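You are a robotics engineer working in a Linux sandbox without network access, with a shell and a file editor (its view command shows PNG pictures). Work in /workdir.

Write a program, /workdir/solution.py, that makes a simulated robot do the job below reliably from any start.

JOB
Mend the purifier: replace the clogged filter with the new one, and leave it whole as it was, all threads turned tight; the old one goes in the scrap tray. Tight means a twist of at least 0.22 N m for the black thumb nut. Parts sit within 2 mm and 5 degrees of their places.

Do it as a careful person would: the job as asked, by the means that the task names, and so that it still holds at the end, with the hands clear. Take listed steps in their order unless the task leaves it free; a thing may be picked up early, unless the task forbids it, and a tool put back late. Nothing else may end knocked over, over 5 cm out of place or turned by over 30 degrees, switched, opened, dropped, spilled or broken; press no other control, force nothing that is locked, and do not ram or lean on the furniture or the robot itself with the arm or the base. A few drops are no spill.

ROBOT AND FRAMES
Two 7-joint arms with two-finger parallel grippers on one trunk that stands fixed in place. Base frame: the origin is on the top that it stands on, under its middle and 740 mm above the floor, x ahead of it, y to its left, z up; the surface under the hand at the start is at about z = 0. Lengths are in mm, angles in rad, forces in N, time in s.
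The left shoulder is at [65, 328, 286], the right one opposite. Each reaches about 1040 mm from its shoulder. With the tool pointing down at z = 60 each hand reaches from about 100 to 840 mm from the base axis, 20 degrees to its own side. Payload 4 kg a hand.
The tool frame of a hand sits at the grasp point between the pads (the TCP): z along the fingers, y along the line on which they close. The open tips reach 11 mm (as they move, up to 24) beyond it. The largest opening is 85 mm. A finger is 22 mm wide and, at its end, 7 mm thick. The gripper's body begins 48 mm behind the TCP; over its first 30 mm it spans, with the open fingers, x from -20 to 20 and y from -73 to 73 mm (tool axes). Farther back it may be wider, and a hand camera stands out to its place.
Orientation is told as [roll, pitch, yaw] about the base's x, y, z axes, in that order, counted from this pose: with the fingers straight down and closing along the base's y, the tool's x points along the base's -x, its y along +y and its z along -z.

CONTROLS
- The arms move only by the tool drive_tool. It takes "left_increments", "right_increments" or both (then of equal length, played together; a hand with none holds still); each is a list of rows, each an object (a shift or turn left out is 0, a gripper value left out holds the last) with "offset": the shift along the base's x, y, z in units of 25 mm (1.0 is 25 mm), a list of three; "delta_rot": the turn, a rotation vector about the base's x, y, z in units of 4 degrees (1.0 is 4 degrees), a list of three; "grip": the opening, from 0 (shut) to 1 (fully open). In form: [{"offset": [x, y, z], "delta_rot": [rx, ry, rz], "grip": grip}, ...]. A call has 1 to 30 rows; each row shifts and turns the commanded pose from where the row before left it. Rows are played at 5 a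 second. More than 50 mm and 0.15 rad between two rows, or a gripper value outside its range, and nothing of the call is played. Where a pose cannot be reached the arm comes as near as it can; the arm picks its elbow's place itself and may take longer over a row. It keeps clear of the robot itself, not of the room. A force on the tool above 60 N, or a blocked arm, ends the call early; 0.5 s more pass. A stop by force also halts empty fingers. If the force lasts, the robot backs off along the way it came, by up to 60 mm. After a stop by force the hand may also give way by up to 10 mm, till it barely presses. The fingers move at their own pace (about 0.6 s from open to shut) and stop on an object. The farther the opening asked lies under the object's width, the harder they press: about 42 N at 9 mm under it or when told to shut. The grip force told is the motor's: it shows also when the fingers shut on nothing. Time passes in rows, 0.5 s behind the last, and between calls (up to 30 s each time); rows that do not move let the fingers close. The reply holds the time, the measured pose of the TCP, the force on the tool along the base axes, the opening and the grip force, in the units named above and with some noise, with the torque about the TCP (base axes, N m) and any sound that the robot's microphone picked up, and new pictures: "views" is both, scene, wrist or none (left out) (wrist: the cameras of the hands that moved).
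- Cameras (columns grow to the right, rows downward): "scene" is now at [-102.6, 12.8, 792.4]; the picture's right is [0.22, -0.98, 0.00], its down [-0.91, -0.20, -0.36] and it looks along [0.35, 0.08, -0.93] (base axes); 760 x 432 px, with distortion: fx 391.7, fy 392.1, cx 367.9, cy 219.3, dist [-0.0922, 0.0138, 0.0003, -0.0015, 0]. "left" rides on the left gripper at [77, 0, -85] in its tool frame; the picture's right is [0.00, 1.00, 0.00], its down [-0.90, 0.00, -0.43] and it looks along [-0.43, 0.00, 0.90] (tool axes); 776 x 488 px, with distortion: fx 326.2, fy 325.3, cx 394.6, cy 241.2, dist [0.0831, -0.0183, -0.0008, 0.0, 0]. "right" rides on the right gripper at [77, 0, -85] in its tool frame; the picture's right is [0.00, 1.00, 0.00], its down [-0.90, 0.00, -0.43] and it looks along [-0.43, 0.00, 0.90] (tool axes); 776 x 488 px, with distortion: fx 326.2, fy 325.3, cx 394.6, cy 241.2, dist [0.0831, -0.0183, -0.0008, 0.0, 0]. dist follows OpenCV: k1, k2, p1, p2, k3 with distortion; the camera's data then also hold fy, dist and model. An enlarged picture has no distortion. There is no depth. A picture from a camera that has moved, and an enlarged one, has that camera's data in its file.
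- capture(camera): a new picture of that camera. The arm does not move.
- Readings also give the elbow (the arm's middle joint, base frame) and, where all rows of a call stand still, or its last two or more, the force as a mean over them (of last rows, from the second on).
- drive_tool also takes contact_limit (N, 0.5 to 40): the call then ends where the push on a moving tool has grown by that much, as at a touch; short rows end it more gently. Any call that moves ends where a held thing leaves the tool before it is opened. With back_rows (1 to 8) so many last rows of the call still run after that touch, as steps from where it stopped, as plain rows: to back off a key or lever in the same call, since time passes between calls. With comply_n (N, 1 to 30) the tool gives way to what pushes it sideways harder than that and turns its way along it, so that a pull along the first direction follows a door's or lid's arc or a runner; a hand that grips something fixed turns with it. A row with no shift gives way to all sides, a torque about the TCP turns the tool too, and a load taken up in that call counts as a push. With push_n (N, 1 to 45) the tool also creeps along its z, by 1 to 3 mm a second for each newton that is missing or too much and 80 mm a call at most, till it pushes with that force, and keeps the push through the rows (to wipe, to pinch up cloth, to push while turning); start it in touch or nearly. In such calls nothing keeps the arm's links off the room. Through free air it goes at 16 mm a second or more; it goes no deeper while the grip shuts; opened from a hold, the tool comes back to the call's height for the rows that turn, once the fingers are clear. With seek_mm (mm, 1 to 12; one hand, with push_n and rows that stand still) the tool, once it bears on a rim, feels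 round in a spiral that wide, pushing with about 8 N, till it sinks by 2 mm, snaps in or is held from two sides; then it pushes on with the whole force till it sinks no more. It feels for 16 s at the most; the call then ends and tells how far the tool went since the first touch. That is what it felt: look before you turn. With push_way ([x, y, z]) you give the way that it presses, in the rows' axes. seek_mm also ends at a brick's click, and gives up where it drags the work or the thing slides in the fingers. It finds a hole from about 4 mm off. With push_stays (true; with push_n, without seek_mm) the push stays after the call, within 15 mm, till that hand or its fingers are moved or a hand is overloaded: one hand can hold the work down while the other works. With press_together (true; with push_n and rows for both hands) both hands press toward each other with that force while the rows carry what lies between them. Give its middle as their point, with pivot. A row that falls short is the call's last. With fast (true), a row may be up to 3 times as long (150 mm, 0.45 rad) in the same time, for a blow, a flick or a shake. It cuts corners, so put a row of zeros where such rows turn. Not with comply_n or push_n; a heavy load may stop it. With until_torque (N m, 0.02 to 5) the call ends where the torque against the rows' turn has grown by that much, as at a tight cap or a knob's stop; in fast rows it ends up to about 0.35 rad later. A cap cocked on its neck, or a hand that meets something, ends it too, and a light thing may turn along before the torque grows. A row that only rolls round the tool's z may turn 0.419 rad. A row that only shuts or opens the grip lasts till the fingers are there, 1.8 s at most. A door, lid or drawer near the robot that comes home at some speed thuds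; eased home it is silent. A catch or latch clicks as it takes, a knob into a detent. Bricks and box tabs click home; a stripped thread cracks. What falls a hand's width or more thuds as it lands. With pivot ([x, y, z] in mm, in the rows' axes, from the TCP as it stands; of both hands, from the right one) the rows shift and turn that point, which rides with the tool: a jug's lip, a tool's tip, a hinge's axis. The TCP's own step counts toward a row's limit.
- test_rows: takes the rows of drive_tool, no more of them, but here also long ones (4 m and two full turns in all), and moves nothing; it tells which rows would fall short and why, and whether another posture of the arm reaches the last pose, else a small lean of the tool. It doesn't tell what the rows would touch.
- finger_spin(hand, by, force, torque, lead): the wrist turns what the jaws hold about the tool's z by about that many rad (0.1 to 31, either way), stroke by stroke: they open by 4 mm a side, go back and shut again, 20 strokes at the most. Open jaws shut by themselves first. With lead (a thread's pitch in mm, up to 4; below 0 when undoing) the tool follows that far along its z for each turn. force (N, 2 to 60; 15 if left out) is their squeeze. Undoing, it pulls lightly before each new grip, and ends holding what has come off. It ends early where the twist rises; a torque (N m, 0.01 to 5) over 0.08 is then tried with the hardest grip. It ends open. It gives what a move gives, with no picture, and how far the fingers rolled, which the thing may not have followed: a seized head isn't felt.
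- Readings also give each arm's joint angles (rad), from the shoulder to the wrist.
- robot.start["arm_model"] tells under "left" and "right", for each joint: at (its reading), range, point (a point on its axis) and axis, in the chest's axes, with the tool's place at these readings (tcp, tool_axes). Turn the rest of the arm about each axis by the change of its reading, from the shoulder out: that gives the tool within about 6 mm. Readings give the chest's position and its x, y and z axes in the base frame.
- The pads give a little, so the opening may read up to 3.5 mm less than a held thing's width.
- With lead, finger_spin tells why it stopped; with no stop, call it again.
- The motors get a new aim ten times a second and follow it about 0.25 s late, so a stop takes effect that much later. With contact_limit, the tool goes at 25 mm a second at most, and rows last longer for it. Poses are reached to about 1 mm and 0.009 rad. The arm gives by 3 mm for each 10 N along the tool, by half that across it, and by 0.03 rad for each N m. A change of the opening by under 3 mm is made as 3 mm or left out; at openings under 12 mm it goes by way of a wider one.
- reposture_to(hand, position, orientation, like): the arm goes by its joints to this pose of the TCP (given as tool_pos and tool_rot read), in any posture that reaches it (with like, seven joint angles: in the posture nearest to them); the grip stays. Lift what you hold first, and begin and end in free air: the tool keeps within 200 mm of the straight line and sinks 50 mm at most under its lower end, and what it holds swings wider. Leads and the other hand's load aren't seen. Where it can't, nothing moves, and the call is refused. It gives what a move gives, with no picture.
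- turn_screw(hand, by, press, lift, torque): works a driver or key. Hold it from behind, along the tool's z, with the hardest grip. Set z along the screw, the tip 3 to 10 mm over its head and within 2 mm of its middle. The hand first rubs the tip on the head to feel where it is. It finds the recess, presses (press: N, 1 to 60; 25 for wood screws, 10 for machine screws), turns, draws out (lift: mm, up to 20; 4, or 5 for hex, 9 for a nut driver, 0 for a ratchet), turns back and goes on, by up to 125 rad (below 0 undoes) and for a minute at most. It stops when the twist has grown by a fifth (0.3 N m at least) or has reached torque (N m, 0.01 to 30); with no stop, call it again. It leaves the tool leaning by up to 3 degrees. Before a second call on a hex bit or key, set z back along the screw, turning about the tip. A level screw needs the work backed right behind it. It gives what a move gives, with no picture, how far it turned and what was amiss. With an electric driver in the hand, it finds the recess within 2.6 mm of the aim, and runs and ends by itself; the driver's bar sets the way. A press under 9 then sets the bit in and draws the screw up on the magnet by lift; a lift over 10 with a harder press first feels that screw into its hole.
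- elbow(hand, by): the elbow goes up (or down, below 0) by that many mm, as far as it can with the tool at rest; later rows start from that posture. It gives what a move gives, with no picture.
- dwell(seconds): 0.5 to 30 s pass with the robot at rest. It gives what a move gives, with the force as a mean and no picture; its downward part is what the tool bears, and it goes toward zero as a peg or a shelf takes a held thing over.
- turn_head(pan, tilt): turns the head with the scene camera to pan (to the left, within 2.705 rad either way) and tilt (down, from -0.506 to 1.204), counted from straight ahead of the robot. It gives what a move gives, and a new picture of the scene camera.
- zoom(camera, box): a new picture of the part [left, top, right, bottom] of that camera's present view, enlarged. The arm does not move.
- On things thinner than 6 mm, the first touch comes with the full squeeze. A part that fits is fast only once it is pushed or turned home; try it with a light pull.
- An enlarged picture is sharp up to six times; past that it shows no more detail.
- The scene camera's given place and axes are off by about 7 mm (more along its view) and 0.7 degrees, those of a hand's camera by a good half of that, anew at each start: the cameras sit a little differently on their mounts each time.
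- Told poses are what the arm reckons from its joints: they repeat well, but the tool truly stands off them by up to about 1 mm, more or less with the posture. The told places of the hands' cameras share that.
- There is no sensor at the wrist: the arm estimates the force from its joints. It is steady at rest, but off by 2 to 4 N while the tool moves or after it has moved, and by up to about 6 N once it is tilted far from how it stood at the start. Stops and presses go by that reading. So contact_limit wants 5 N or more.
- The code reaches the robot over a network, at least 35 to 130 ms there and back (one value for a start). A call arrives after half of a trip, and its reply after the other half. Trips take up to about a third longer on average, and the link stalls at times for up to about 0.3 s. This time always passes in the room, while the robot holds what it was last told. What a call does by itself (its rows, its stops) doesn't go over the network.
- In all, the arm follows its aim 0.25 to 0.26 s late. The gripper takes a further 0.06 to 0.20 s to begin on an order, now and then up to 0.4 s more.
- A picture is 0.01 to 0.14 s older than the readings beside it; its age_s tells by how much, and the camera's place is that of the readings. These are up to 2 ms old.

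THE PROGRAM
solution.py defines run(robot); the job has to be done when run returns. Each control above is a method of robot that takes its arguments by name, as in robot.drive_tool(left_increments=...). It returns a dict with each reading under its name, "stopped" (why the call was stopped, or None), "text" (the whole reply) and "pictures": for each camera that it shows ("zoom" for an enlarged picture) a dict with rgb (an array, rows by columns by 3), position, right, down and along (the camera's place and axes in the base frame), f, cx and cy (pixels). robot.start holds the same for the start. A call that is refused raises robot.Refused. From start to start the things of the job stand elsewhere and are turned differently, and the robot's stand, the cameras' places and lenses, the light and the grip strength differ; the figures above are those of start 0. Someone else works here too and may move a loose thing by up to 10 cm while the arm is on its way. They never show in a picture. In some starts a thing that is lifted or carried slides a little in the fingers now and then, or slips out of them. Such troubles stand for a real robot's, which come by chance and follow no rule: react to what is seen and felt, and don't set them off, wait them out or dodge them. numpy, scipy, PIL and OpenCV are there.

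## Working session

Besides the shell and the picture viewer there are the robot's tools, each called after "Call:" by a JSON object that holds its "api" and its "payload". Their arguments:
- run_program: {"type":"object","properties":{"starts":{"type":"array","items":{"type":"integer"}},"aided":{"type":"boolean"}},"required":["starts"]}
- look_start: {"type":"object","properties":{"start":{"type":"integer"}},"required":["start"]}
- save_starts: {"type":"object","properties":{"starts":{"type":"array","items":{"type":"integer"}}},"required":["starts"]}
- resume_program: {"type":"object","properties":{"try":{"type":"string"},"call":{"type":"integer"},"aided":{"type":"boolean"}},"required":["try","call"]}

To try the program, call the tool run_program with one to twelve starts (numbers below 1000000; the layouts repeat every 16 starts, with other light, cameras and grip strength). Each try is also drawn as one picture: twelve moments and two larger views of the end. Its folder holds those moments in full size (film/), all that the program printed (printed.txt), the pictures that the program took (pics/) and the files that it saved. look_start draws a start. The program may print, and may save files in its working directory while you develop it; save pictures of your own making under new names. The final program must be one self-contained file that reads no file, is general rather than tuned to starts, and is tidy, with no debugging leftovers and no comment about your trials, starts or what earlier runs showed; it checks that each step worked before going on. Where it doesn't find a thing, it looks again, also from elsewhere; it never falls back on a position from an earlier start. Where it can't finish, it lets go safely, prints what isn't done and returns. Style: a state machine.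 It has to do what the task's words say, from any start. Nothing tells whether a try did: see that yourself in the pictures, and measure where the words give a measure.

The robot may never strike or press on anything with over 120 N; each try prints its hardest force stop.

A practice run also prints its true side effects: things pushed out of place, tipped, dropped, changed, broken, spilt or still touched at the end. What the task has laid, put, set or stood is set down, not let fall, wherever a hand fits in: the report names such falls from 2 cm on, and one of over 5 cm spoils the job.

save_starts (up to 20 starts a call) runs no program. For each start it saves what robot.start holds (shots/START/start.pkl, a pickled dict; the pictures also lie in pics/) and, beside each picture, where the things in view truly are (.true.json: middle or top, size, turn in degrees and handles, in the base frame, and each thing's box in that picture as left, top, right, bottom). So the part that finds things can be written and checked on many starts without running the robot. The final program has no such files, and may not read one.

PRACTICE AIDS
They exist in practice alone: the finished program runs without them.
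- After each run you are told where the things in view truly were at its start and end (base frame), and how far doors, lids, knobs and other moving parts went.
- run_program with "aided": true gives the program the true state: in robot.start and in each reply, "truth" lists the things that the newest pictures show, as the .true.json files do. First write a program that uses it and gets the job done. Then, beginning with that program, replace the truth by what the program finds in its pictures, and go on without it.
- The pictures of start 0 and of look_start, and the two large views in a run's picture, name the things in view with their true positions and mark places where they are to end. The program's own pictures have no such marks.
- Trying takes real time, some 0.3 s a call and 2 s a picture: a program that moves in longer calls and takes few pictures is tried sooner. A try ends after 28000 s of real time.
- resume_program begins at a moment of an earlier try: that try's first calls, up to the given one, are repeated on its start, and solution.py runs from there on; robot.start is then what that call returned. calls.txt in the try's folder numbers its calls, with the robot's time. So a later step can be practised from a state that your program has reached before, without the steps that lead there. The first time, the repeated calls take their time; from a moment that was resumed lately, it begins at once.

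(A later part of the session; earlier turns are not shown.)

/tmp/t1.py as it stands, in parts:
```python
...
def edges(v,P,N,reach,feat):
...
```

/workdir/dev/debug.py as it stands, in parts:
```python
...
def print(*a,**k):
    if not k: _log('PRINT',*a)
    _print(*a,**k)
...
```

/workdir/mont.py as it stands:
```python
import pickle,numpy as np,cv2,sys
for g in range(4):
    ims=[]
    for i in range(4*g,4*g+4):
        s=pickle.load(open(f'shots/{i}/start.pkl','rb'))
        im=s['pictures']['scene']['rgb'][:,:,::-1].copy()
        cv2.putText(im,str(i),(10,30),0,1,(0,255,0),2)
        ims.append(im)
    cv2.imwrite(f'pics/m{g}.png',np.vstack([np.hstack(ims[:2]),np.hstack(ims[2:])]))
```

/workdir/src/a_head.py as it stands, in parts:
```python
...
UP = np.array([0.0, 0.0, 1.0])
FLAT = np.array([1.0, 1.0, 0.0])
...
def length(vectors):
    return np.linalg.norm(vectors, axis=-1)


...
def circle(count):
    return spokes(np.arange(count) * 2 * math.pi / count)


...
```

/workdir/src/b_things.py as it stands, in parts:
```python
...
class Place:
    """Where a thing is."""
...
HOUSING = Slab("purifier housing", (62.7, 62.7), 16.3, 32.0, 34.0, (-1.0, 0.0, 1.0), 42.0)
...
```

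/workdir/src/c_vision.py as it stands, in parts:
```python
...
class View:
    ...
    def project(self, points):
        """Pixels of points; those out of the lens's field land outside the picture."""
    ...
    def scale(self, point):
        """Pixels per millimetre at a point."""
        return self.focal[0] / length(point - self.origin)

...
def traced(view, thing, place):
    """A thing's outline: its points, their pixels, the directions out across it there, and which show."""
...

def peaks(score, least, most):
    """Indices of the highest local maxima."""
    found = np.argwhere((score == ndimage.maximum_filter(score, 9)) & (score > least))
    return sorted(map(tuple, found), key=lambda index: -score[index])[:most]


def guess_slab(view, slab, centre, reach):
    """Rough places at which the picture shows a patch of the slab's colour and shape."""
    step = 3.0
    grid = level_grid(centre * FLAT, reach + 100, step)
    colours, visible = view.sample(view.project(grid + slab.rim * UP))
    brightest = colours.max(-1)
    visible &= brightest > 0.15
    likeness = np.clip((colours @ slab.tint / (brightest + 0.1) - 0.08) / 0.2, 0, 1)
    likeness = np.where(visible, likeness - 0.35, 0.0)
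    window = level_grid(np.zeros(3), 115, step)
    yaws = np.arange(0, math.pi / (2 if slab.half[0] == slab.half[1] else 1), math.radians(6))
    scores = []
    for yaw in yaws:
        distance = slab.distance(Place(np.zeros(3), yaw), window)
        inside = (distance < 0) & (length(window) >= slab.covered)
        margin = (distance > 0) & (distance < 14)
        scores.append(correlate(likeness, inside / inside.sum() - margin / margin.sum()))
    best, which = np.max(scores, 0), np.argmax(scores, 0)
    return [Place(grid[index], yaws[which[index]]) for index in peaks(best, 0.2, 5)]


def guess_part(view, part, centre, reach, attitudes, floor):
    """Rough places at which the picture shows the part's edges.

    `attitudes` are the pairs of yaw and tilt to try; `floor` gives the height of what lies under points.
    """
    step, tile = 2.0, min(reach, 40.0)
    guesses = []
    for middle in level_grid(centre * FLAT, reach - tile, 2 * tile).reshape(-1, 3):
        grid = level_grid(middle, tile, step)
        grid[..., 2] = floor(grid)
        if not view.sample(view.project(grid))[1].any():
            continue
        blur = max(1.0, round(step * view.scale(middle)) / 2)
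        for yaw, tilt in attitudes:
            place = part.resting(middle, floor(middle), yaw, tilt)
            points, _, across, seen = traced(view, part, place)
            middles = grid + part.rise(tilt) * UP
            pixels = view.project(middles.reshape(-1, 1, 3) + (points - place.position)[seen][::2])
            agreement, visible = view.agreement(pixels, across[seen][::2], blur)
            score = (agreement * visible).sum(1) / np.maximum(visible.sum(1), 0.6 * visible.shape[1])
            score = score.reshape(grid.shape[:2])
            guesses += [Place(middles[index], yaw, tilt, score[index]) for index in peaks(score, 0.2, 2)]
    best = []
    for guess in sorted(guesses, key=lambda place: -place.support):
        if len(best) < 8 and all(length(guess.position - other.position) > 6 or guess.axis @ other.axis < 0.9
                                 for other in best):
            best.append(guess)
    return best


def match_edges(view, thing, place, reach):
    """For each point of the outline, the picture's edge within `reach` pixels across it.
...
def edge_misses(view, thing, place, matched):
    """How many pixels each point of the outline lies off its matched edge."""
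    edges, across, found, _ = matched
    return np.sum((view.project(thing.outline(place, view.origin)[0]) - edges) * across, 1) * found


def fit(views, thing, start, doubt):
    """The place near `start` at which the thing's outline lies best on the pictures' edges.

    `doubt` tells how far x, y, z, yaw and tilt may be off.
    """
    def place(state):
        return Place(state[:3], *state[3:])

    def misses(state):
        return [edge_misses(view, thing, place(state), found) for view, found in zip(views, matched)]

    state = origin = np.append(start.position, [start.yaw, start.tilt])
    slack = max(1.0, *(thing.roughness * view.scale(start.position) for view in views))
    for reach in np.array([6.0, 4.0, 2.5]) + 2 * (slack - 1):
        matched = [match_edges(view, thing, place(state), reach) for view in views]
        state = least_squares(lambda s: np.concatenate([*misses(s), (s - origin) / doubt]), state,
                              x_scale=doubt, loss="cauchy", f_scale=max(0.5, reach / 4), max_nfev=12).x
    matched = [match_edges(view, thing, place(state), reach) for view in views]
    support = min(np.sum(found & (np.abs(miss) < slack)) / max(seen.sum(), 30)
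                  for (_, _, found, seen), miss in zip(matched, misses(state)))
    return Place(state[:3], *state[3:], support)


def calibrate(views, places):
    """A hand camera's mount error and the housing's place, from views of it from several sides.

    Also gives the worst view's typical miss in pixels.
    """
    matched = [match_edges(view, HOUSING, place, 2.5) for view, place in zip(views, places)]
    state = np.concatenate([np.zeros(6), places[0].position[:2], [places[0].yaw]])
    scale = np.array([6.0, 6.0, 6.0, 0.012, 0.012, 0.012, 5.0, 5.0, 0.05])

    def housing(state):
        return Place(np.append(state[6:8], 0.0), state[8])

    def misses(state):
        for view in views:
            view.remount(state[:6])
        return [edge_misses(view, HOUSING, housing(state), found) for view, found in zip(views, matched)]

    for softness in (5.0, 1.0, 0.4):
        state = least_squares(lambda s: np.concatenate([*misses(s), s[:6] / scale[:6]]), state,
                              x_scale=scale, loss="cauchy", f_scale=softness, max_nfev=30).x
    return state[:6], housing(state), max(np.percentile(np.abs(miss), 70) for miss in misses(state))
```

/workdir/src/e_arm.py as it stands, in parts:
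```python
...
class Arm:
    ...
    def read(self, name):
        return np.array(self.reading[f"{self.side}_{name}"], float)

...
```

```bash
cd /workdir && for f in dev/debug.py dev/lib.py dev/build.sh dev/c.sh dev/show.sh dev/x_shapes.py dev/mont.py; do echo "=== $f"; cat $f; done; ls runs
```

```text
=== dev/debug.py


# ======================= development wrapper (not part of the final program)
import pickle as _pk, time as _time, traceback as _tb
_LOG=open('log.txt','w'); _DATA=[]; _M=[None]
_NAMES={HOUSING:'blue purifier housing',TRAY:'scrap tray',NUT:'black thumb nut',GUARD:'steel filter guard',OLD_FILTER:'clogged filter',NEW_FILTER:'new filter'}
def _log(*a): print(*a,file=_LOG,flush=True)
_print=print
def print(*a,**k):
    if not k: _log('PRINT',*a)
    _print(*a,**k)
class _Spy:
    def __init__(s,r): s._r=r; s.start=r.start; s.Refused=r.Refused; s.n=0; s.truth={}
    def __getattr__(s,name):
        def f(**k):
            try: rep=getattr(s._r,name)(**k)
            except s.Refused as e: _log('REFUSED',name,e); raise
            s.n+=1
            a={x:(f'{len(v)} rows' if x.endswith('increments') else v) for x,v in k.items() if x not in('hand','like','orientation')}
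            side=k.get('hand') or ('left' if 'left_increments' in k else 'right')
            if name=='test_rows': _log(s.n,'  test',rep['text'][:170].replace('\n',' '))
            elif name in('capture','zoom','turn_head'):
                s.truth={t['name']:t for t in rep.get('truth') or []}
                _log(s.n,name,a,' '.join(f"{n.split()[-2][:3]+n.split()[-1][:3]}:{t['centre'][:2]}z{t['foot_top_z'][0]:.0f}y{t['yaw']:.0f}"+(f"TILT{t['tilt']}" if t['tilt'] else '') for n,t in s.truth.items() if n in _NAMES.values()))
            else:
                g=lambda x:rep[side+'_'+x]
                _log(s.n,f"t{rep['time_s']:.0f}",name,side[0],' '.join(f'{x}={v}' for x,v in a.items()).replace(side+'_increments=',''),g('tool_pos'),g('tool_rot'),'F',g('contact_force'),'Mz',g('moment')[2],'gap',g('finger_gap'),g('grasp_force'),'q',np.round(g('joint angles'),1).tolist(),rep.get('fingers rolled',''),('STOP '+rep['stopped'][:150]) if rep['stopped'] else '')
            return rep
        return f
_find=find
def find(view,thing,centre,reach,*a,**k):
    t0=_time.time(); p=_find(view,thing,centre,reach,*a,**k); t=_M[0].robot.truth.get(_NAMES[thing])
    err=None if (p is None or t is None) else np.round(p.position-[*t['centre'][:2],t['foot_top_z'][0]],1).tolist()
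    _log('   FIND',thing.name,'none' if p is None else f'{np.round(p.position,1).tolist()} yaw {math.degrees(p.yaw):.0f} sup {p.support:.2f}','err',err,f'{_time.time()-t0:.1f}s')
    _DATA.append(dict(n=_M[0].robot.n,thing=thing.name,centre=np.array(centre),reach=reach,truth=t,place=p and (p.position.copy(),p.yaw,p.support),mount=None if _M[0].arm is None else _M[0].arm.mount.copy(),hidden=np.packbits(view.hidden),cam=view.told_origin))
    return p
_cal=calibrate
def calibrate(v,p):
    r=_cal(v,p); _log('   CAL',np.round(r[0][:3],1),np.round(np.degrees(r[0][3:]),2),np.round(r[1].position,1),round(r[2],2)); return r
_hh=Mender.held_height
def _held_height(self,part,floor):
    z=_hh(self,part,floor); view=self.arm.look(); felt=self.arm.pose[:3]-part.hold*UP
    P=[fit(view, part, Place(felt - slide * UP), (0.3, 0.3, 4.0)) for slide in range(-3, 25, 3)]
    t=self.robot.truth.get(_NAMES[part])
    _DATA.append(dict(n=self.robot.n,thing=part.name,held=True,centre=felt,floor=floor,truth=t,mount=self.arm.mount.copy(),hidden=np.packbits(view.hidden),cam=view.told_origin))
    _log('   HELD',part.name,'floor',floor,'got',round(z,1),'felt',round(felt[2],1),'true',t and t['foot_top_z'][0],sorted({(round(float(p.support),2),round(float(p.position[2]))) for p in P})[::-1][:4]); return z
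Mender.held_height=_held_height
def run(robot):
    m=_M[0]=Mender(_Spy(robot))
    def wrap(f):
        def g():
            _log('=====',f.__name__); return f()
        g.__name__=f.__name__; return g
    m.steps=[(wrap(f),t) for f,t in m.steps]
    try: m.run()
    except Exception: _log(_tb.format_exc()); _print(_tb.format_exc()[-600:])
    _pk.dump(_DATA,open('finds.pkl','wb'))
=== dev/lib.py
import glob,pickle,json,os,sys
for f in sorted(glob.glob('/workdir/src/[a-y]_*.py')): exec(compile(open(f).read(),f,'exec'))
def truth(tr,name):
    for t in tr or []:
        if t['name']==name: return t
def loadpic(png):
    j=json.load(open(png[:-4]+'.json')); j['rgb']=cv2.imread(png)[:,:,::-1].copy(); return j
=== dev/build.sh
#!/bin/bash
# build.sh [debug|final] [extra files]
cd /workdir; m=$1; shift
cat src/[a-y]_*.py > solution.py
[ "$m" = debug ] && cat dev/debug.py "$@" >> solution.py
python -m py_compile solution.py && wc -l solution.py
=== dev/c.sh
#!/bin/bash
# compact log filter
sed -E 's/ F \[[^]]*\]//; s/ Mz [-0-9.]+//; s/purhou/H/; s/(scrtra):\[[^]]*\]z[0-9-]+y[0-9-]+//g; s/stopped in row/row/; s/(left|right) hand would fall short: row [0-9, ]+/SHORT /; s/the arm would meet/meet/; s/ \(1 is at the shoulder\)//; s/\.0([],])/\1/g; s/drive_tool/drv/; s/\{.camera.: .[a-z]*.\}//; s/\((right|left) hand\): //; s/the force on the tool changed by as much.*/TOUCH/; s/; (another posture|no clear).*//' | cut -c1-${1:-200}
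=== dev/show.sh
#!/bin/bash
# short digest of logs
for d in "$@"; do echo "## $d"; grep -E "PRINT|REFUSED|HELD|CAL|Traceback|Error|FIND.*none|TILT" $d/log.txt | cut -c1-200 | uniq | head -${N:-25}; done
=== dev/x_shapes.py

import pickle
def run(robot):
    # truth-guided: turn each part over in quarter turns and photograph it
    arms=[Arm(robot,s) for s in('left','right')]; arm=arms[1]; D=[]
    N={HOUSING:'blue purifier housing',TRAY:'scrap tray',NUT:'black thumb nut',GUARD:'steel filter guard',OLD_FILTER:'clogged filter',NEW_FILTER:'new filter'}
    for a in arms: a.park()
    r=robot.turn_head(pan=0.0,tilt=1.204); T={t['name']:t for t in r['truth']}
    places={}
    for th,n in N.items():
        if n in T:
            t=T[n]; places[th]=Place(np.array(t['centre'])*(FLAT if th.tint else 1),math.radians(t['yaw']),0.0)
    room=Room(View(r['pictures']['scene']),places,[a.shoulder for a in arms])
    def shots(part):
        for roll,h,l in ((-1.5,150.,0.0),(1.0,90.,0.0),(0.0,90.,-0.5)):
            try: arm.approach(room,Station(places[part].position*FLAT+h*UP,roll=roll),[(None,l,l)])
            except Setback as e: print(e); continue
            arm.move(raised(arm.aim,h+10))
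            c=robot.capture(camera='right'); t=[t for t in c['truth'] if t['name']==N[part]]
            D.append(dict(part=part.name,cam=c['pictures']['right']['position'],truth=t and t[0],place=(places[part].position,places[part].yaw,places[part].tilt),pose=arm.pose,gap=arm.gap))
            px=View(c['pictures']['right']).project(places[part].position)
            if l: robot.zoom(camera='right',box=[int(px[0]-100),int(px[1]-80),int(px[0]+100),int(px[1]+80)])
            arm.rise()
        print(part.name,np.round(places[part].position),round(math.degrees(places[part].yaw)),round(math.degrees(places[part].tilt)),t and (t[0]['centre'],t[0]['yaw'],t[0]['tilt']))
        if t: places[part].position=np.array(t[0]['centre']); places[part].yaw+=wrapped(math.radians(t[0]['yaw']+90)-places[part].yaw,math.pi)
    def quarter(part,down):
        p=places[part]; lying=abs(p.tilt-math.pi/2)<0.3
        d=(math.pi/2 if (down or not lying) else -math.pi/2)
        leans=np.array([-0.72,-0.55,-0.33,0.85,1.02,1.24])
        ways=[(1,p.yaw),(-1,p.yaw+math.pi)] if lying else [(1,None),(-1,None)]
        grasps=[(y,l,l+w*d) for w,y in ways for l in leans if -0.75<l+w*d<1.25]+([(y,0.0,1.25) for w,y in ways if w*d>0] if lying else [])
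        along=(max(part.bite,18.0)-part.height/2)*(-1 if (p.tilt>2.3 or (lying and down)) else 1)
        st=Station(p.position+along*p.axis,part.opening,pad_depth(part),(part,))
        later=arm.approach(room,st,grasps)
        pose=st.poses([arm.aim[3]],arm.aim[4])[0]
        arm.settle(pose+[0,0,part.top(p)+22-st.point[2],0,0])
        print('touch',arm.feel_down(pose[2],10.0),np.round(arm.aim[3:],2),round(later,2))
        arm.grip(0.0); arm.load=Load(part,p.axis@tool_axes(arm.pose),along,later); del places[part]
        arm.rise()
        axis=tool_axes([0,0,0,0,later])@arm.load.axis; tilt=math.acos(np.clip(axis[2],-1,1))
        for spot in room.parking_spots(part,arm.shoulder):
            st=Station(spot+(part.rise(tilt)+along*axis[2])*UP,part.opening,pad_depth(part))
            try: arm.approach(room,st,[(None,later,later)]); break
            except NoWay as e: print('nw',end=' ')
        z=st.poses([0],later)[0,2]
        arm.move(raised(arm.aim,z+30)); print('down',arm.feel_down(z-8,7.0),round(arm.pose[2]-z,1))
        places[part]=arm.load.place(arm.pose); places[part].tilt=round(places[part].tilt/(math.pi/2))*math.pi/2; arm.load=None; arm.grip(part.opening); arm.rise()
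    try:
        for part,seq in ((NUT,(1,1,1,0)),(NEW_FILTER,(1,0)),(GUARD,(1,1,1,0))):
            shots(part)
            for down in seq: quarter(part,down); shots(part)
    finally: pickle.dump(D,open('shapes.pkl','wb'))
=== dev/mont.py
import cv2,numpy as np,sys
# usage: mont.py out cols width files...
out,cols,w=sys.argv[1],int(sys.argv[2]),int(sys.argv[3]); fs=sys.argv[4:]
hh=int(w*488/776); ims=[]
for f in fs:
    x=cv2.imread(f); s=min(w/x.shape[1],hh/x.shape[0]); x=cv2.resize(x,None,fx=s,fy=s,interpolation=cv2.INTER_AREA)
    c=np.zeros((hh,w,3),np.uint8); c[:x.shape[0],:x.shape[1]]=x[:hh,:w]
    cv2.putText(c,'/'.join(f.split('/')[-3::2])[-34:],(3,13),0,0.42,(0,255,0),1); ims.append(c)
while len(ims)%cols: ims.append(np.zeros_like(ims[0]))
cv2.imwrite(out,np.vstack([np.hstack(ims[i:i+cols]) for i in range(0,len(ims),cols)]))
002_start0
003_start0
004_start0
005_start0
006_start0
007_start0
008_start0
009_start0
010_start0
011_start15
012_start10
012_start11
012_start13
012_start14
012_start6
012_start7
014_start6
015_start112
015_start128
015_start16
015_start32
015_start48
015_start64
015_start80
015_start96
016_start0
016_start12
016_start13
016_start6
017_start0
018_start0
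019_start0
020_start0
021_start0
021_start10
021_start14
021_start15
021_start6
021_start7
022_start7
023_start1
023_start10
023_start11
023_start13
023_start14
023_start15
023_start2
023_start3
023_start4
023_start5
023_start8
023_start9
024_start4
025_start3
026_start3
```

```bash
cd /workdir && ls runs/024_start4 runs/024_start4/pics | head -80; ls runs/026_start3 runs/026_start3/pics; cat runs/026_start3/printed.txt | head; cat runs/026_start3/calls.txt | tail -12 | cut -c1-200
```

```text
runs/024_start4:
calls.txt
film
film.png
pics
printed.txt
shapes.pkl
solution.py

runs/024_start4/pics:
081_scene.json
081_scene.png
085_right.json
085_right.png
090_right.json
090_right.png
096_right.json
096_right.png
097_zoom.json
097_zoom.png
116_right.json
116_right.png
122_right.json
122_right.png
127_right.json
127_right.png
128_zoom.json
128_zoom.png
145_right.json
145_right.png
151_right.json
151_right.png
156_right.json
156_right.png
157_zoom.json
157_zoom.png
174_right.json
174_right.png
179_right.json
179_right.png
185_right.json
185_right.png
186_zoom.json
186_zoom.png
203_right.json
203_right.png
208_right.json
208_right.png
213_right.json
213_right.png
214_zoom.json
214_zoom.png
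221_right.json
221_right.png
226_right.json
226_right.png
231_right.json
231_right.png
232_zoom.json
232_zoom.png
251_right.json
251_right.png
256_right.json
256_right.png
262_right.json
262_right.png
263_zoom.json
263_zoom.png
283_right.json
283_right.png
288_right.json
288_right.png
293_right.json
293_right.png
294_zoom.json
294_zoom.png
312_right.json
312_right.png
317_right.json
317_right.png
runs/026_start3:
calls.txt
film
film.png
pics
printed.txt
shapes.pkl
solution.py

runs/026_start3/pics:
079_scene.json
079_scene.png
083_right.json
083_right.png
088_right.json
088_right.png
094_right.json
094_right.png
095_zoom.json
095_zoom.png
thumb nut [162. 157.   9.] 139 0 ([162.0, 157.0, 9.0], 139.0, 0)
touch False [ 4.19 -0.55] 1.02
Traceback (most recent call last):
  File "solution.py", line 879, in run
    for down in seq: quarter(part,down); shots(part)
                     ~~~~~~~^^^^^^^^^^^
79 328.1 s drive_tool
80 328.2 s capture
81 328.3 s zoom
82 329.6 s drive_tool
83 329.8 s test_rows
84 333.5 s drive_tool
85 335.4 s drive_tool
86 336.2 s drive_tool
87 336.9 s drive_tool
88 339.3 s drive_tool
89 340.9 s drive_tool
90 342.8 s drive_tool
```

View /workdir/start0/pics/000_scene.png

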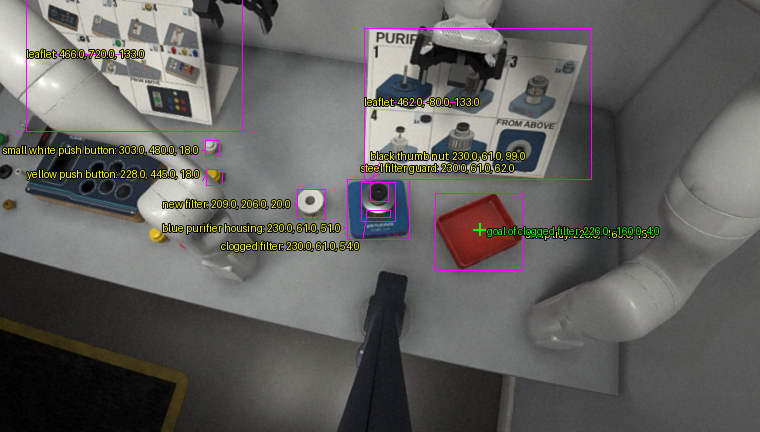

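```bash
cd /workdir && ls runs/026_start3/film; cat runs/026_start3/printed.txt | tail -5; tail -30 runs/026_start3/calls.txt | head -40; python dev/mont.py /tmp/m.png 3 520 $(ls runs/026_start3/film/* | tail -6)
```

```text
00_295s.png
01_295s.png
02_308s.png
03_308s.png
04_308s.png
05_325s.png
06_325s.png
07_343s.png
08_343s.png
09_343s.png
10_343s.png
11_343s.png
  File "solution.py", line 666, in drive
    stopped = self.call("drive_tool", **{f"{self.side}_increments": rows[first:first + 30]}, **options)
  File "solution.py", line 639, in call
    raise Setback(f"the {part.name} has slipped out of the fingers")
<run_path>.Setback: the thumb nut has slipped out of the fingers
61 298.1 s reposture_to
62 298.8 s drive_tool
63 301.0 s drive_tool
64 306.2 s reposture_to
65 307.4 s drive_tool
66 308.4 s turn_head
67 309.0 s test_rows
68 315.0 s drive_tool
69 315.7 s drive_tool
70 315.8 s capture
71 316.5 s drive_tool
72 316.6 s test_rows
73 322.2 s drive_tool
74 323.5 s drive_tool
75 323.6 s capture
76 324.9 s drive_tool
77 325.1 s test_rows
78 326.8 s drive_tool
79 328.1 s drive_tool
80 328.2 s capture
81 328.3 s zoom
82 329.6 s drive_tool
83 329.8 s test_rows
84 333.5 s drive_tool
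85 335.4 s drive_tool
86 336.2 s drive_tool
87 336.9 s drive_tool
88 339.3 s drive_tool
89 340.9 s drive_tool
90 342.8 s drive_tool
```

View /tmp/m.png

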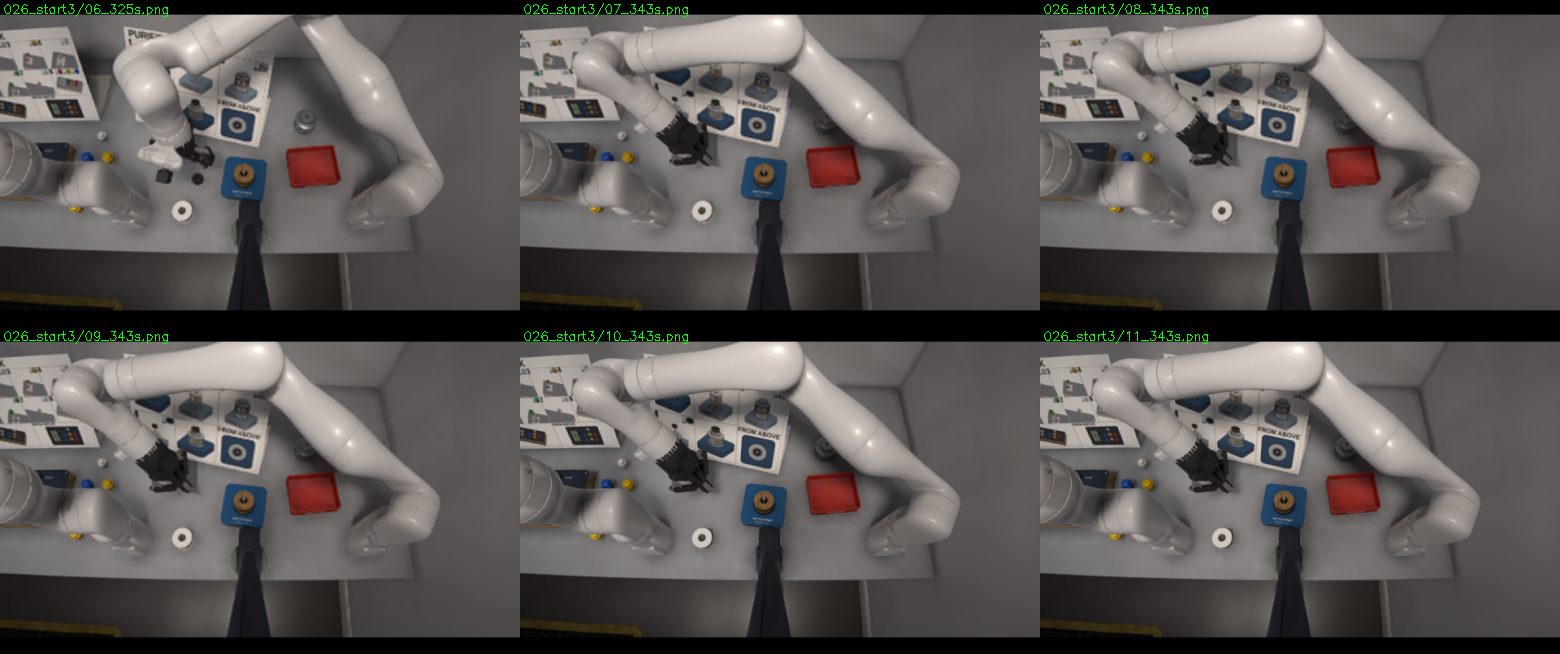

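```bash
cd /workdir && cat > dev/data.py <<'EOF'
# builds a list of cases: picture, thing, search centre, truth
import glob,pickle,json,numpy as np
NAMES={'purifier housing':'blue purifier housing','scrap tray':'scrap tray','thumb nut':'black thumb nut','filter guard':'steel filter guard','clogged filter':'clogged filter','new filter':'new filter'}
def cams(d):
    out=[]
    for j in sorted(glob.glob(d+'/pics/*.json')):
        if j.endswith('.true.json') or 'zoom' in j: continue
        out.append((j[:-5]+'.png',np.array(json.load(open(j))['position'])))
    return out
def cases(pattern):
    C=[]
    for f in sorted(glob.glob(pattern+'/finds.pkl')):
        d=f[:-10]; P=cams(d)
        for e in pickle.load(open(f,'rb')):
            m=[(abs(int(p.split('/')[-1][:3])-e['n']),p) for p,c in P if np.abs(c-e['cam']).max()<0.06]
            if not m: continue
            e['png']=min(m)[1]; C.append(e)
    return C
if __name__=='__main__':
    C=cases('runs/021_*')+cases('runs/023_*')
    from collections import Counter
    print(Counter((e['thing'],'scene' in e['png'],e.get('held',False),e['truth'] is not None) for e in C))
    print({k:v for k,v in C[5].items() if k!='hidden'})
    print(open(glob.glob('shots/0/pics/*scene.true.json')[0]).read()[:900])
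EOF
python dev/data.py; python - <<'EOF'
import pickle
for e in pickle.load(open('/workdir/runs/024_start4/shapes.pkl','rb')): print(e['part'],e['truth'] and (e['truth']['centre'],e['truth']['yaw'],e['truth']['tilt']),[round(x,2) for x in e['place'][1:]],e['pose'].round(1))
EOF
```

```text
Counter({('purifier housing', False, False, True): 236, ('thumb nut', False, True, True): 75, ('thumb nut', False, False, True): 34, ('filter guard', False, False, True): 33, ('new filter', False, False, True): 29, ('filter guard', False, True, True): 22, ('purifier housing', True, False, True): 19, ('scrap tray', True, False, False): 18, ('new filter', True, False, True): 18, ('scrap tray', False, False, True): 16, ('clogged filter', False, True, True): 12, ('new filter', False, True, True): 8})
{'n': 16, 'thing': 'purifier housing', 'centre': array([238.63150645,  56.76764579,   0.        ]), 'reach': 130, 'truth': {'name': 'blue purifier housing', 'centre': [230.0, 61.0, 51.0], 'size': [126.0, 126.0, 102.0], 'yaw': -73.0, 'tilt': 0, 'foot_top_z': [0.0, 102.0]}, 'place': (array([232.49087779,  70.14599499,  10.19459944]), np.float64(0.29943019548602834), np.float64(1.0)), 'mount': array([0., 0., 0., 0., 0., 0.]), 'cam': array([242.9, 133.2, 285.3]), 'png': 'runs/021_start0/pics/020_right.png'}
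{"time_s": 0.0, "things": [{"name": "blue purifier housing", "centre": [230.0, 61.0, 51.0], "size": [126.0, 126.0, 102.0], "yaw": -73.0, "tilt": 0, "foot_top_z": [0.0, 102.0], "box": [347, 179, 409, 239]}, {"name": "new filter", "centre": [209.0, 206.0, 20.0], "size": [56.0, 56.0, 40.0], "yaw": 58.0, "tilt": 0, "foot_top_z": [0.0, 40.0], "box": [297, 189, 325, 219]}, {"name": "steel filter guard", "centre": [230.0, 61.0, 62.0], "size": [70.0, 70.0, 56.0], "yaw": -73.0, "tilt": 0, "foot_top_z": [34.0, 90.0], "box": [361, 182, 395, 221]}, {"name": "black thumb nut", "centre": [230.0, 61.0, 99.0], "size": [36.0, 36.0, 18.0], "yaw": -73.0, "tilt": 0, "foot_top_z": [90.0, 108.0], "box": [370, 182, 388, 201]}, {"name": "clogged filter", "centre": [230.0, 61.0, 54.0], "size": [56.0, 56.0, 40.0], "yaw": -73.0, "tilt": 0, "foot_top_z": [34.0, 74.0], "box": [366, 210, 390, 217]}, {"name": "scrap",
thumb nut ([223.0, 241.0, 9.0], 163.0, 0) [2.84, 0.0] [223.8 240.2 159.2   2.9  -0. ]
thumb nut ([223.0, 241.0, 9.0], 163.0, 0) [2.84, 0.0] [224.6 239.4  99.5  -0.5  -0. ]
thumb nut ([223.0, 241.0, 9.0], 163.0, 0) [2.84, 0.0] [224.5 239.2  99.5   0.3  -0.5]
thumb nut ([223.0, 241.0, 9.0], 164.0, 0) [2.09, 0.0] [222.2 240.8 159.7  -2.6   0. ]
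thumb nut ([223.0, 241.0, 9.0], 164.0, 0) [2.09, 0.0] [221.6 241.1  99.2  -0.5   0. ]
thumb nut ([223.0, 241.0, 9.0], 164.0, 0) [2.09, 0.0] [221.5 240.6  99.2   0.3  -0.5]
thumb nut ([223.0, 241.0, 9.0], 164.0, 0) [2.09, 0.0] [223.2 239.6 159.8  -2.6   0. ]
thumb nut ([223.0, 241.0, 9.0], 164.0, 0) [2.09, 0.0] [222.9 240.   99.4  -0.8  -0. ]
thumb nut ([223.0, 241.0, 9.0], 164.0, 0) [2.09, 0.0] [222.3 240.4  99.5   0.3  -0.5]
thumb nut ([223.0, 242.0, 9.0], 164.0, 0) [-1.04, 0.0] [223.6 241.2 159.3  -2.9  -0. ]
thumb nut ([223.0, 242.0, 9.0], 164.0, 0) [-1.04, 0.0] [223.  241.2  99.6  -0.8  -0. ]
thumb nut ([223.0, 242.0, 9.0], 164.0, 0) [-1.04, 0.0] [222.9 241.1  99.3   0.3  -0.5]
thumb nut ([223.0, 242.0, 9.0], 164.0, 0) [-1.04, 0.0] [223.3 240.9 159.5   3.1   0. ]
thumb nut ([223.0, 242.0, 9.0], 164.0, 0) [-1.04, 0.0] [223.5 241.2  99.1  -1.1  -0. ]
thumb nut ([223.0, 242.0, 9.0], 164.0, 0) [-1.04, 0.0] [223.1 241.2  99.8   0.3  -0.5]
filter guard ([295.0, -216.0, 28.0], -86.0, 0) [-1.5, 0.0] [ 293.8 -216.3  158.8    2.6    0. ]
filter guard ([295.0, -216.0, 28.0], -86.0, 0) [-1.5, 0.0] [ 294.2 -216.9   98.7   -1.8    0. ]
filter guard ([295.0, -216.0, 28.0], -86.0, 0) [-1.5, 0.0] [ 294.  -216.9   98.5   -2.6   -0.5]
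filter guard ([338.0, -232.0, 34.0], -165.0, 90) [1.83, 1.57] [ 337.5 -231.4  160.2    1.8    0. ]
filter guard ([338.0, -232.0, 34.0], -165.0, 90) [1.83, 1.57] [ 337.5 -231.5   99.7   -2.4   -0. ]
filter guard ([338.0, -232.0, 34.0], -165.0, 90) [1.83, 1.57] [ 336.7 -231.6   99.4   -2.9   -0.5]
filter guard ([338.0, -233.0, 28.0], 117.0, 180) [1.1, 3.14] [ 337.2 -232.3  159.2    1.3    0. ]
filter guard ([338.0, -233.0, 28.0], 117.0, 180) [1.1, 3.14] [ 337.6 -232.3   99.9   -2.4    0. ]
filter guard ([338.0, -233.0, 28.0], 117.0, 180) [1.1, 3.14] [ 337.2 -232.    99.5    3.1   -0.5]
filter guard ([338.0, -232.0, 35.0], 15.0, 90) [-1.31, 1.57] [ 337.7 -231.4  159.5    1.3    0. ]
filter guard ([338.0, -232.0, 35.0], 15.0, 90) [-1.31, 1.57] [ 337.6 -231.3  100.    -2.6   -0. ]
filter guard ([338.0, -232.0, 35.0], 15.0, 90) [-1.31, 1.57] [ 337.8 -231.1   99.3    3.1   -0.5]
filter guard ([337.0, -233.0, 28.0], -102.0, 0) [2.18, 0.01] [ 336.9 -232.8  159.7    1.3    0. ]
filter guard ([337.0, -233.0, 28.0], -102.0, 0) [2.18, 0.01] [ 337.2 -232.4   99.8   -2.4    0. ]
filter guard ([337.0, -233.0, 28.0], -102.0, 0) [2.18, 0.01] [ 336.9 -232.4   99.9   -3.1   -0.5]
new filter ([87.0, 199.0, 20.0], -90.0, 0) [-1.57, 0.0] [ 86.6 198.5 159.5   2.6   0. ]
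new filter ([87.0, 199.0, 20.0], -90.0, 0) [-1.57, 0.0] [ 87.1 197.7  99.4  -2.4   0. ]
new filter ([87.0, 199.0, 20.0], -90.0, 0) [-1.57, 0.0] [ 86.5 197.4  98.8   2.9  -0.5]
new filter ([87.0, 199.0, 20.0], -90.0, 0) [0.92, 0.0] [ 87.8 198.1 160.1   2.6   0. ]
new filter ([87.0, 199.0, 20.0], -90.0, 0) [0.92, 0.0] [ 87.  198.4  99.8  -2.4   0. ]
new filter ([87.0, 199.0, 20.0], -90.0, 0) [0.92, 0.0] [ 87.3 198.7  99.3   2.9  -0.5]
new filter ([87.0, 200.0, 20.0], -90.0, 0) [0.92, 0.0] [ 86.9 198.1 159.6   2.6  -0. ]
new filter ([87.0, 200.0, 20.0], -90.0, 0) [0.92, 0.0] [ 86.7 198.8  99.5  -2.4  -0. ]
new filter ([87.0, 200.0, 20.0], -90.0, 0) [0.92, 0.0] [ 87.3 197.8 100.    2.9  -0.5]
```

```bash
cd /workdir && sed -i "s/if not e.get('held')\]/if 'reach' in e]/" dev/cand.py && cat > /tmp/s.py <<'EOF'
import sys; sys.path.insert(0,'/workdir/dev')
from cand import *
C=pickle.load(open('/tmp/cands.pkl','rb'))
from collections import defaultdict
S=defaultdict(list)
for e in C:
    t=truepos(e)
    if t is None: continue
    good=[c for c in e['cands'] if length((c[0]-t)[:2])<(22 if 'scene' in e['png'] or not e['mount'].any() else 4)]
    bad=[c for c in e['cands'] if not any(c is g for g in good)]
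    g=max(good,key=lambda c:c[3],default=None)
    S[e['thing'],'scene' in e['png']].append((g[3] if g else -1,max([c[3] for c in bad],default=0),e['dt'],e['png'],length((g[0]-t)[:2]) if g else 0,g[4] if g else 0))
for k,v in S.items():
    a=np.array([x[:3] for x in v]); print(k,len(v),'true',np.percentile(a[:,0],[0,5,25,50]).round(2),'false',np.percentile(a[:,1],[50,75,95,100]).round(2),'t',a[:,2].mean().round(2),a[:,2].max().round(1),'err',np.percentile([x[4] for x in v],[50,95,100]).round(1))
    for x in v:
        if x[0]<0.6 or x[1]>x[0]-0.1: print('    ',x[3][5:],round(x[0],2),round(x[1],2))
EOF
time python dev/cand.py && python /tmp/s.py
```

```text
('purifier housing', True) 19 true [-1.   -1.    0.95  1.  ] false [0.65 0.74 0.79 0.81] t 0.38 0.5 err [ 7.2 14.8 20.9]
     023_start5/pics/009_scene.png -1 0.79
     023_start5/pics/016_scene.png -1 0.81
('new filter', True) 18 true [-1.    0.47  0.84  0.87] false [0.8  0.86 0.88 0.88] t 1.32 1.5 err [ 8.7 14.4 19.1]
     021_start15/pics/009_scene.png 0.83 0.79
     021_start6/pics/009_scene.png 0.92 0.86
     021_start7/pics/009_scene.png 0.86 0.88
     023_start1/pics/009_scene.png -1 0.86
     023_start15/pics/009_scene.png 0.88 0.82
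     023_start2/pics/009_scene.png 0.76 0.82
     023_start4/pics/009_scene.png 0.86 0.88
     023_start5/pics/016_scene.png 0.81 0.88
     023_start9/pics/009_scene.png 0.87 0.87
('purifier housing', False) 236 true [-1.    0.79  0.92  0.99] false [0.18 0.25 0.5  0.83] t 0.21 0.4 err [1.7 6.8 9.8]
     023_start2/pics/083_right.png 0.55 0
     023_start2/pics/090_right.png 0.56 0
     023_start2/pics/097_right.png 0.56 0
     023_start2/pics/105_right.png 0.5 0
     023_start2/pics/113_right.png 0.53 0
     023_start5/pics/084_right.png -1 0.83
('thumb nut', False) 34 true [-1.   -1.    0.71  0.78] false [0.41 0.46 0.82 0.87] t 0.59 0.7 err [1.1 2.3 3.9]
     023_start1/pics/157_right.png -1 0.83
     023_start14/pics/153_left.png -1 0.82
     023_start15/pics/176_right.png -1 0.87
('filter guard', False) 30 true [0.72 0.73 0.76 0.8 ] false [0.38 0.47 0.53 0.58] t 0.77 0.9 err [0.8 1.5 2.3]
('scrap tray', False) 16 true [0.7  0.72 0.85 0.95] false [0. 0. 0. 0.] t 0.16 0.2 err [0.9 2.1 3.6]
('new filter', False) 29 true [0.83 0.85 0.89 0.91] false [0.47 0.52 0.59 0.89] t 0.77 0.9 err [1.7 2.2 2.2]
     023_start15/pics/117_right.png 0.89 0.89
real	1m21.466s
user	2m37.434s
sys	0m3.238s
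```

```bash
cd /workdir && cat > dev/draw.py <<'EOF'
import sys; sys.path.insert(0,'/workdir/dev')
from cand import *
def crop(e,v,items,half=None,size=300,at=None,label=''):
    im=cv2.imread(e['png']); th=items[0][0]
    at=items[0][1].position if at is None else at
    c=v.project(at); half=half or max(25,v.scale(at)*(110 if th.tint else th.radius*2.2))
    k=size/2/half; M=np.array([[k,0,size/2-k*c[0]],[0,k,size/2-k*c[1]]])
    out=cv2.warpAffine(im,M,(size,size),flags=cv2.INTER_CUBIC); out=np.clip(out*1.25,0,255).astype(np.uint8)
    for th,p,col in items:
        _,px,_,seen=traced(v,th,p)
        for q in px[seen]: cv2.circle(out,tuple((M@[*q,1]).round().astype(int).tolist()),1,col,-1)
    cv2.putText(out,e['png'][5:].replace('pics/','').replace('start','')[:-4]+' '+label,(2,12),0,0.42,(0,255,0),1)
    return out
def sheet(ims,cols,path='/tmp/m.png'):
    while len(ims)%cols: ims.append(np.zeros_like(ims[0]))
    cv2.imwrite(path,np.vstack([np.hstack(ims[i:i+cols]) for i in range(0,len(ims),cols)]))
def P(c): return Place(*c[:4])
EOF
cat > /tmp/s2.py <<'EOF'
import sys; sys.path.insert(0,'/workdir/dev')
from draw import *
C=pickle.load(open('/tmp/cands.pkl','rb')); ims=[]
want=[('023_start5/pics/009','pur'),('023_start1/pics/009','new'),('023_start2/pics/083','pur'),('023_start5/pics/084','pur'),('023_start1/pics/157','thu'),('023_start14/pics/153','thu'),('023_start15/pics/176','thu'),('023_start15/pics/117','new'),('023_start2/pics/009','new'),('023_start4/pics/009','new')]
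for w,n in want:
    for e in C:
        if w in e['png'] and e['thing'].startswith(n):
            th=TH[e['thing']]; v=view_of(e); t=truepos(e); cs=sorted(e['cands'],key=lambda c:-c[3])
            print(w,t,e['truth']['tilt'],[(c[0].round(0).tolist(),round(float(c[3]),2)) for c in cs[:3]])
            ims.append(crop(e,v,[(th,P(c),(0,0,255)) for c in cs[:2]],at=t,half=70 if 'scene' in e['png'] else None)); break
sheet(ims,5)
EOF
python /tmp/s2.py
```

```text
023_start5/pics/009 [252.  55.   0.] 0 [([472.0, -93.0, -95.0], 0.79), ([472.0, -93.0, -96.0], 0.79), ([472.0, -93.0, -96.0], 0.79)]
023_start1/pics/009 [ 86. 211.  20.] 0 [([106.0, 201.0, -2.0], 0.86), ([105.0, 200.0, 2.0], 0.85), ([432.0, -73.0, 49.0], 0.59)]
023_start2/pics/083 [185.  73.   0.] 0 [([188.0, 74.0, 0.0], 0.55)]
023_start5/pics/084 [253.  55.   0.] 0 [([249.0, 54.0, -1.0], 0.83), ([419.0, 34.0, -0.0], 0.39), ([398.0, -155.0, -0.0], 0.19)]
023_start1/pics/157 [212. 205.   9.] 0 [([211.0, 200.0, 3.0], 0.83), ([402.0, 156.0, 9.0], 0.44), ([404.0, 112.0, 9.0], 0.33)]
023_start14/pics/153 [ 211. -181.    9.] 0 [([206.0, -180.0, 4.0], 0.82), ([172.0, -138.0, 9.0], 0.39), ([316.0, -122.0, 9.0], 0.29)]
023_start15/pics/176 [211. 252.   9.] 0 [([210.0, 248.0, 4.0], 0.87), ([32.0, 184.0, 9.0], 0.47), ([407.0, 205.0, 9.0], 0.38)]
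023_start15/pics/117 [228. 146.  20.] 0 [([228.0, 146.0, 20.0], 0.89), ([130.0, -20.0, 24.0], 0.89), ([299.0, 234.0, 20.0], 0.38)]
023_start2/pics/009 [235. 265.  20.] 0 [([378.0, -89.0, 94.0], 0.82), ([249.0, 278.0, 23.0], 0.76), ([215.0, 93.0, 22.0], 0.52)]
023_start4/pics/009 [ 87. 199.  20.] 0 [([381.0, -25.0, 60.0], 0.88), ([85.0, 203.0, 9.0], 0.86), ([242.0, 119.0, 16.0], 0.55)]
```

View /tmp/m.png

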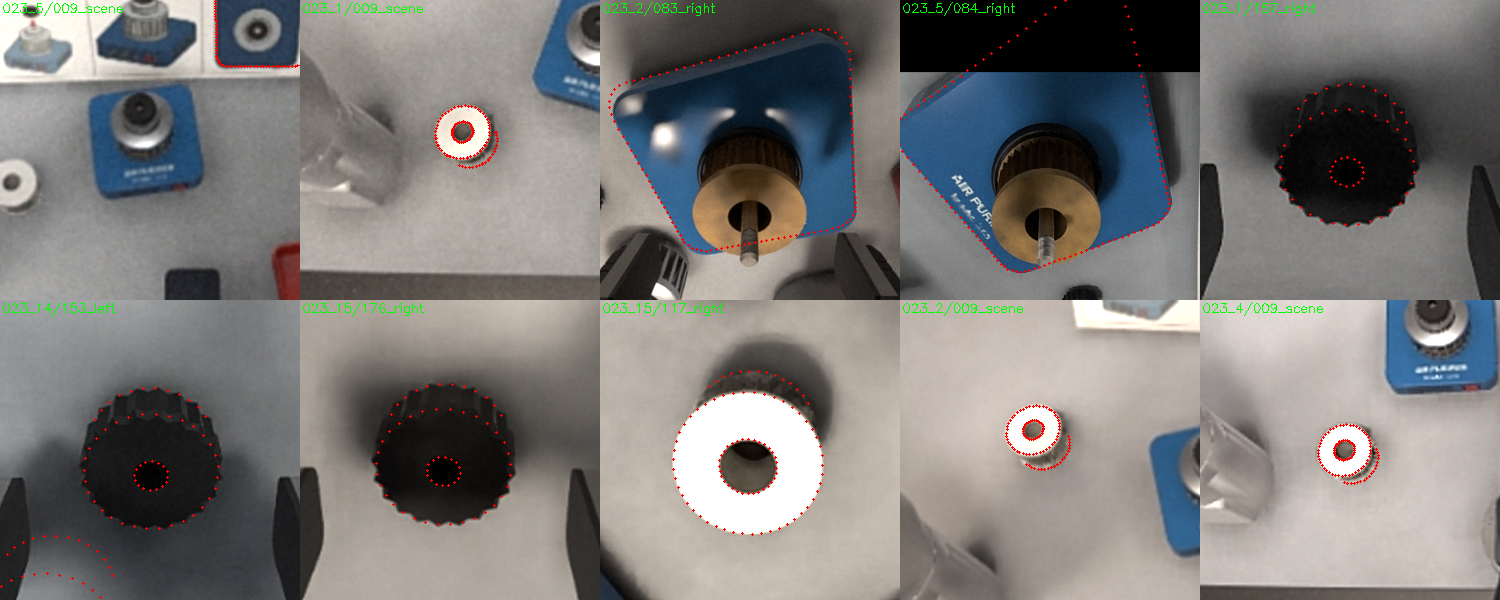

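```bash
cd /workdir && python - <<'EOF'
import re
s=open('src/c_vision.py').read()
old=s[s.index('def fit(views'):s.index('def calibrate(')]
new='''def softened(misses, softness):
    """Misses in which those far over `softness` count for little."""
    misses = np.concatenate(misses) / softness
    return np.sign(misses) * np.sqrt(np.log1p(misses ** 2)) * softness


def fit(view, thing, start, doubt):
    """The place near `start` at which the thing's outline lies best on the picture's edges.

    `doubt` tells how far x, y, z, yaw and tilt may be off.
    """
    def place(state):
        return Place(state[:3], *state[3:])

    def residuals(state):
        misses = softened([edge_misses(view, thing, place(state), matched)], max(0.5, reach / 4))
        return np.append(misses / (2 * slack), (state - origin) / doubt)

    state = origin = np.append(start.position, [start.yaw, start.tilt])
    slack = max(1.0, thing.roughness * view.scale(start.position))
    for reach in np.array([6.0, 4.0, 2.5]) + 2 * (slack - 1):
        matched = match_edges(view, thing, place(state), reach)
        state = least_squares(residuals, state, x_scale=doubt, max_nfev=10).x
    _, _, found, seen = matched = match_edges(view, thing, place(state), reach)
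    close = found & (np.abs(edge_misses(view, thing, place(state), matched)) < slack)
    return Place(state[:3], *state[3:], close.sum() / max(seen.sum(), 30))


'''
s=s.replace(old,new)
s=s.replace('''        state = least_squares(lambda s: np.concatenate([*misses(s), s[:6] / scale[:6]]), state,
                              x_scale=scale, loss="cauchy", f_scale=softness, max_nfev=30).x''','''        state = least_squares(lambda s: np.append(softened(misses(s), softness), s[:6] / scale[:6]), state,
                              x_scale=scale, max_nfev=30).x''')
s=s.replace("peaks(best, 0.2, 5)]","peaks(best, 0.2, 8, 25)]").replace("peaks(score, 0.2, 2)]","peaks(score, 0.2, 2, 9)]")
s=s.replace('''def peaks(score, least, most):
    """Indices of the highest local maxima."""
    found = np.argwhere((score == ndimage.maximum_filter(score, 9)) & (score > least))''','''def peaks(score, least, most, window):
    """Indices of the highest local maxima."""
    found = np.argwhere((score == ndimage.maximum_filter(score, window)) & (score > least))''')
open('src/c_vision.py','w').write(s)
EOF
sed -i 's/fit(\[v\],th,g,np.array(\[5,5,8 if rough else 0.3/fit(v,th,g,np.array([8,8,8 if rough else 0.3/' dev/cand.py
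cat >> /tmp/s.py <<'EOF'
print('bias along / across the camera direction (calibrated views)')
B=defaultdict(list)
for e in C:
    t=truepos(e)
    if t is None or 'scene' in e['png'] or not e['mount'].any() or not e['cands']: continue
    c=max(e['cands'],key=lambda c:c[3]-length(c[0]-t)/100); d=(t-e['cam'])*FLAT; d/=length(d)
    B[e['thing'],e['cam'][2]>200].append([(c[0]-t)@d,(c[0]-t)@np.cross(UP,d),c[0][2]-t[2]])
for k,v in B.items(): print(k,len(v),np.mean(v,0).round(2),np.std(v,0).round(2))
EOF
time python dev/cand.py && python /tmp/s.py
```

```text
('purifier housing', True) 19 true [-1.   -1.    0.92  1.  ] false [0.36 0.43 0.48 0.76] t 0.62 0.9 err [ 8.6 13.6 18.9]
     023_start5/pics/009_scene.png -1 0.44
     023_start5/pics/016_scene.png -1 0.43
('new filter', True) 18 true [0.72 0.75 0.86 0.88] false [0.62 0.66 0.74 0.81] t 1.58 1.8 err [ 8.7 20.4 21.3]
     021_start15/pics/009_scene.png 0.83 0.73
     021_start7/pics/009_scene.png 0.86 0.81
('purifier housing', False) 236 true [0.5  0.75 0.92 0.98] false [0.07 0.2  0.5  0.74] t 0.22 0.6 err [1.8 6.8 9.8]
     023_start2/pics/083_right.png 0.53 0
     023_start2/pics/090_right.png 0.56 0
     023_start2/pics/097_right.png 0.56 0
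     023_start2/pics/105_right.png 0.5 0
     023_start2/pics/113_right.png 0.53 0
     023_start2/pics/123_right.png 0.6 0
('thumb nut', False) 34 true [0.64 0.65 0.71 0.77] false [0.41 0.45 0.5  0.53] t 0.75 0.9 err [1.1 1.9 2.1]
('filter guard', False) 30 true [0.68 0.69 0.75 0.78] false [0.39 0.46 0.5  0.51] t 0.94 1.2 err [0.7 1.4 1.5]
('scrap tray', False) 16 true [0.72 0.75 0.85 0.93] false [0. 0. 0. 0.] t 0.18 0.2 err [1.  2.8 3.6]
('new filter', False) 29 true [0.83 0.84 0.89 0.91] false [0.45 0.51 0.58 0.79] t 0.96 1.3 err [1.7 2.3 2.4]
     023_start15/pics/117_right.png 0.88 0.79
bias along / across the camera direction (calibrated views)
('purifier housing', np.True_) 103 [ 0.17 -0.03  0.01] [0.8  0.73 0.07]
('thumb nut', np.True_) 25 [ 0.44 -0.19 -0.01] [0.83 0.63 0.  ]
('filter guard', np.True_) 22 [ 0.14  0.05 -0.01] [0.61 0.67 0.02]
('purifier housing', np.False_) 24 [-0.18 -0.19  0.02] [1.79 0.88 0.11]
('scrap tray', np.True_) 16 [ 0.36  0.11 -0.06] [0.66 1.21 0.06]
('new filter', np.True_) 15 [1.   0.12 0.01] [1.   0.55 0.01]
('new filter', np.False_) 14 [1.22 0.04 0.01] [1.01 0.48 0.07]
('filter guard', np.False_) 8 [0.21 0.09 0.03] [0.4  0.55 0.03]
('thumb nut', np.False_) 9 [ 0.85 -0.39 -0.02] [0.68 0.51 0.  ]
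real	1m35.973s
user	3m1.721s
sys	0m3.513s
```

```bash
cd /workdir && cat > /tmp/s2.py <<'EOF'
import sys; sys.path.insert(0,'/workdir/dev')
from draw import *
C=pickle.load(open('/tmp/cands.pkl','rb')); ims=[]
for e in C:
    if '023_start5/pics/009' in e['png'] and e['thing'].startswith('pur'):
        G,Q,_=work(e)
        for g,p in zip(G,Q): print(g.position.round(),round(g.yaw,2),p.position.round(),round(p.yaw,2),p.support)
        v=view_of(e); ims.append(crop(e,v,[(HOUSING,g,(0,0,255)) for g in G],at=truepos(e),half=200,size=700))
sheet(ims,1)
EOF
python /tmp/s2.py
```

```text
[405. -87.   0.] 0.0 [403. -90.  -2.] 0.0 0.42857142857142855
[405. -84.   0.] 0.0 [403. -90.  -2.] 0.0 0.42857142857142855
[405. -81.   0.] 0.0 [403. -90.  -2.] 0.0 0.42857142857142855
[405. -78.   0.] 0.0 [403. -89.  -2.] -0.01 0.4375
[408. -87.   0.] 0.0 [404. -90.  -3.] 0.0 0.4375
[408. -84.   0.] 0.0 [404. -90.  -3.] 0.0 0.4375
[408. -81.   0.] 0.0 [404. -90.  -3.] 0.0 0.4375
[408. -78.   0.] 0.0 [412. -70.  -2.] -0.15 0.36607142857142855
```

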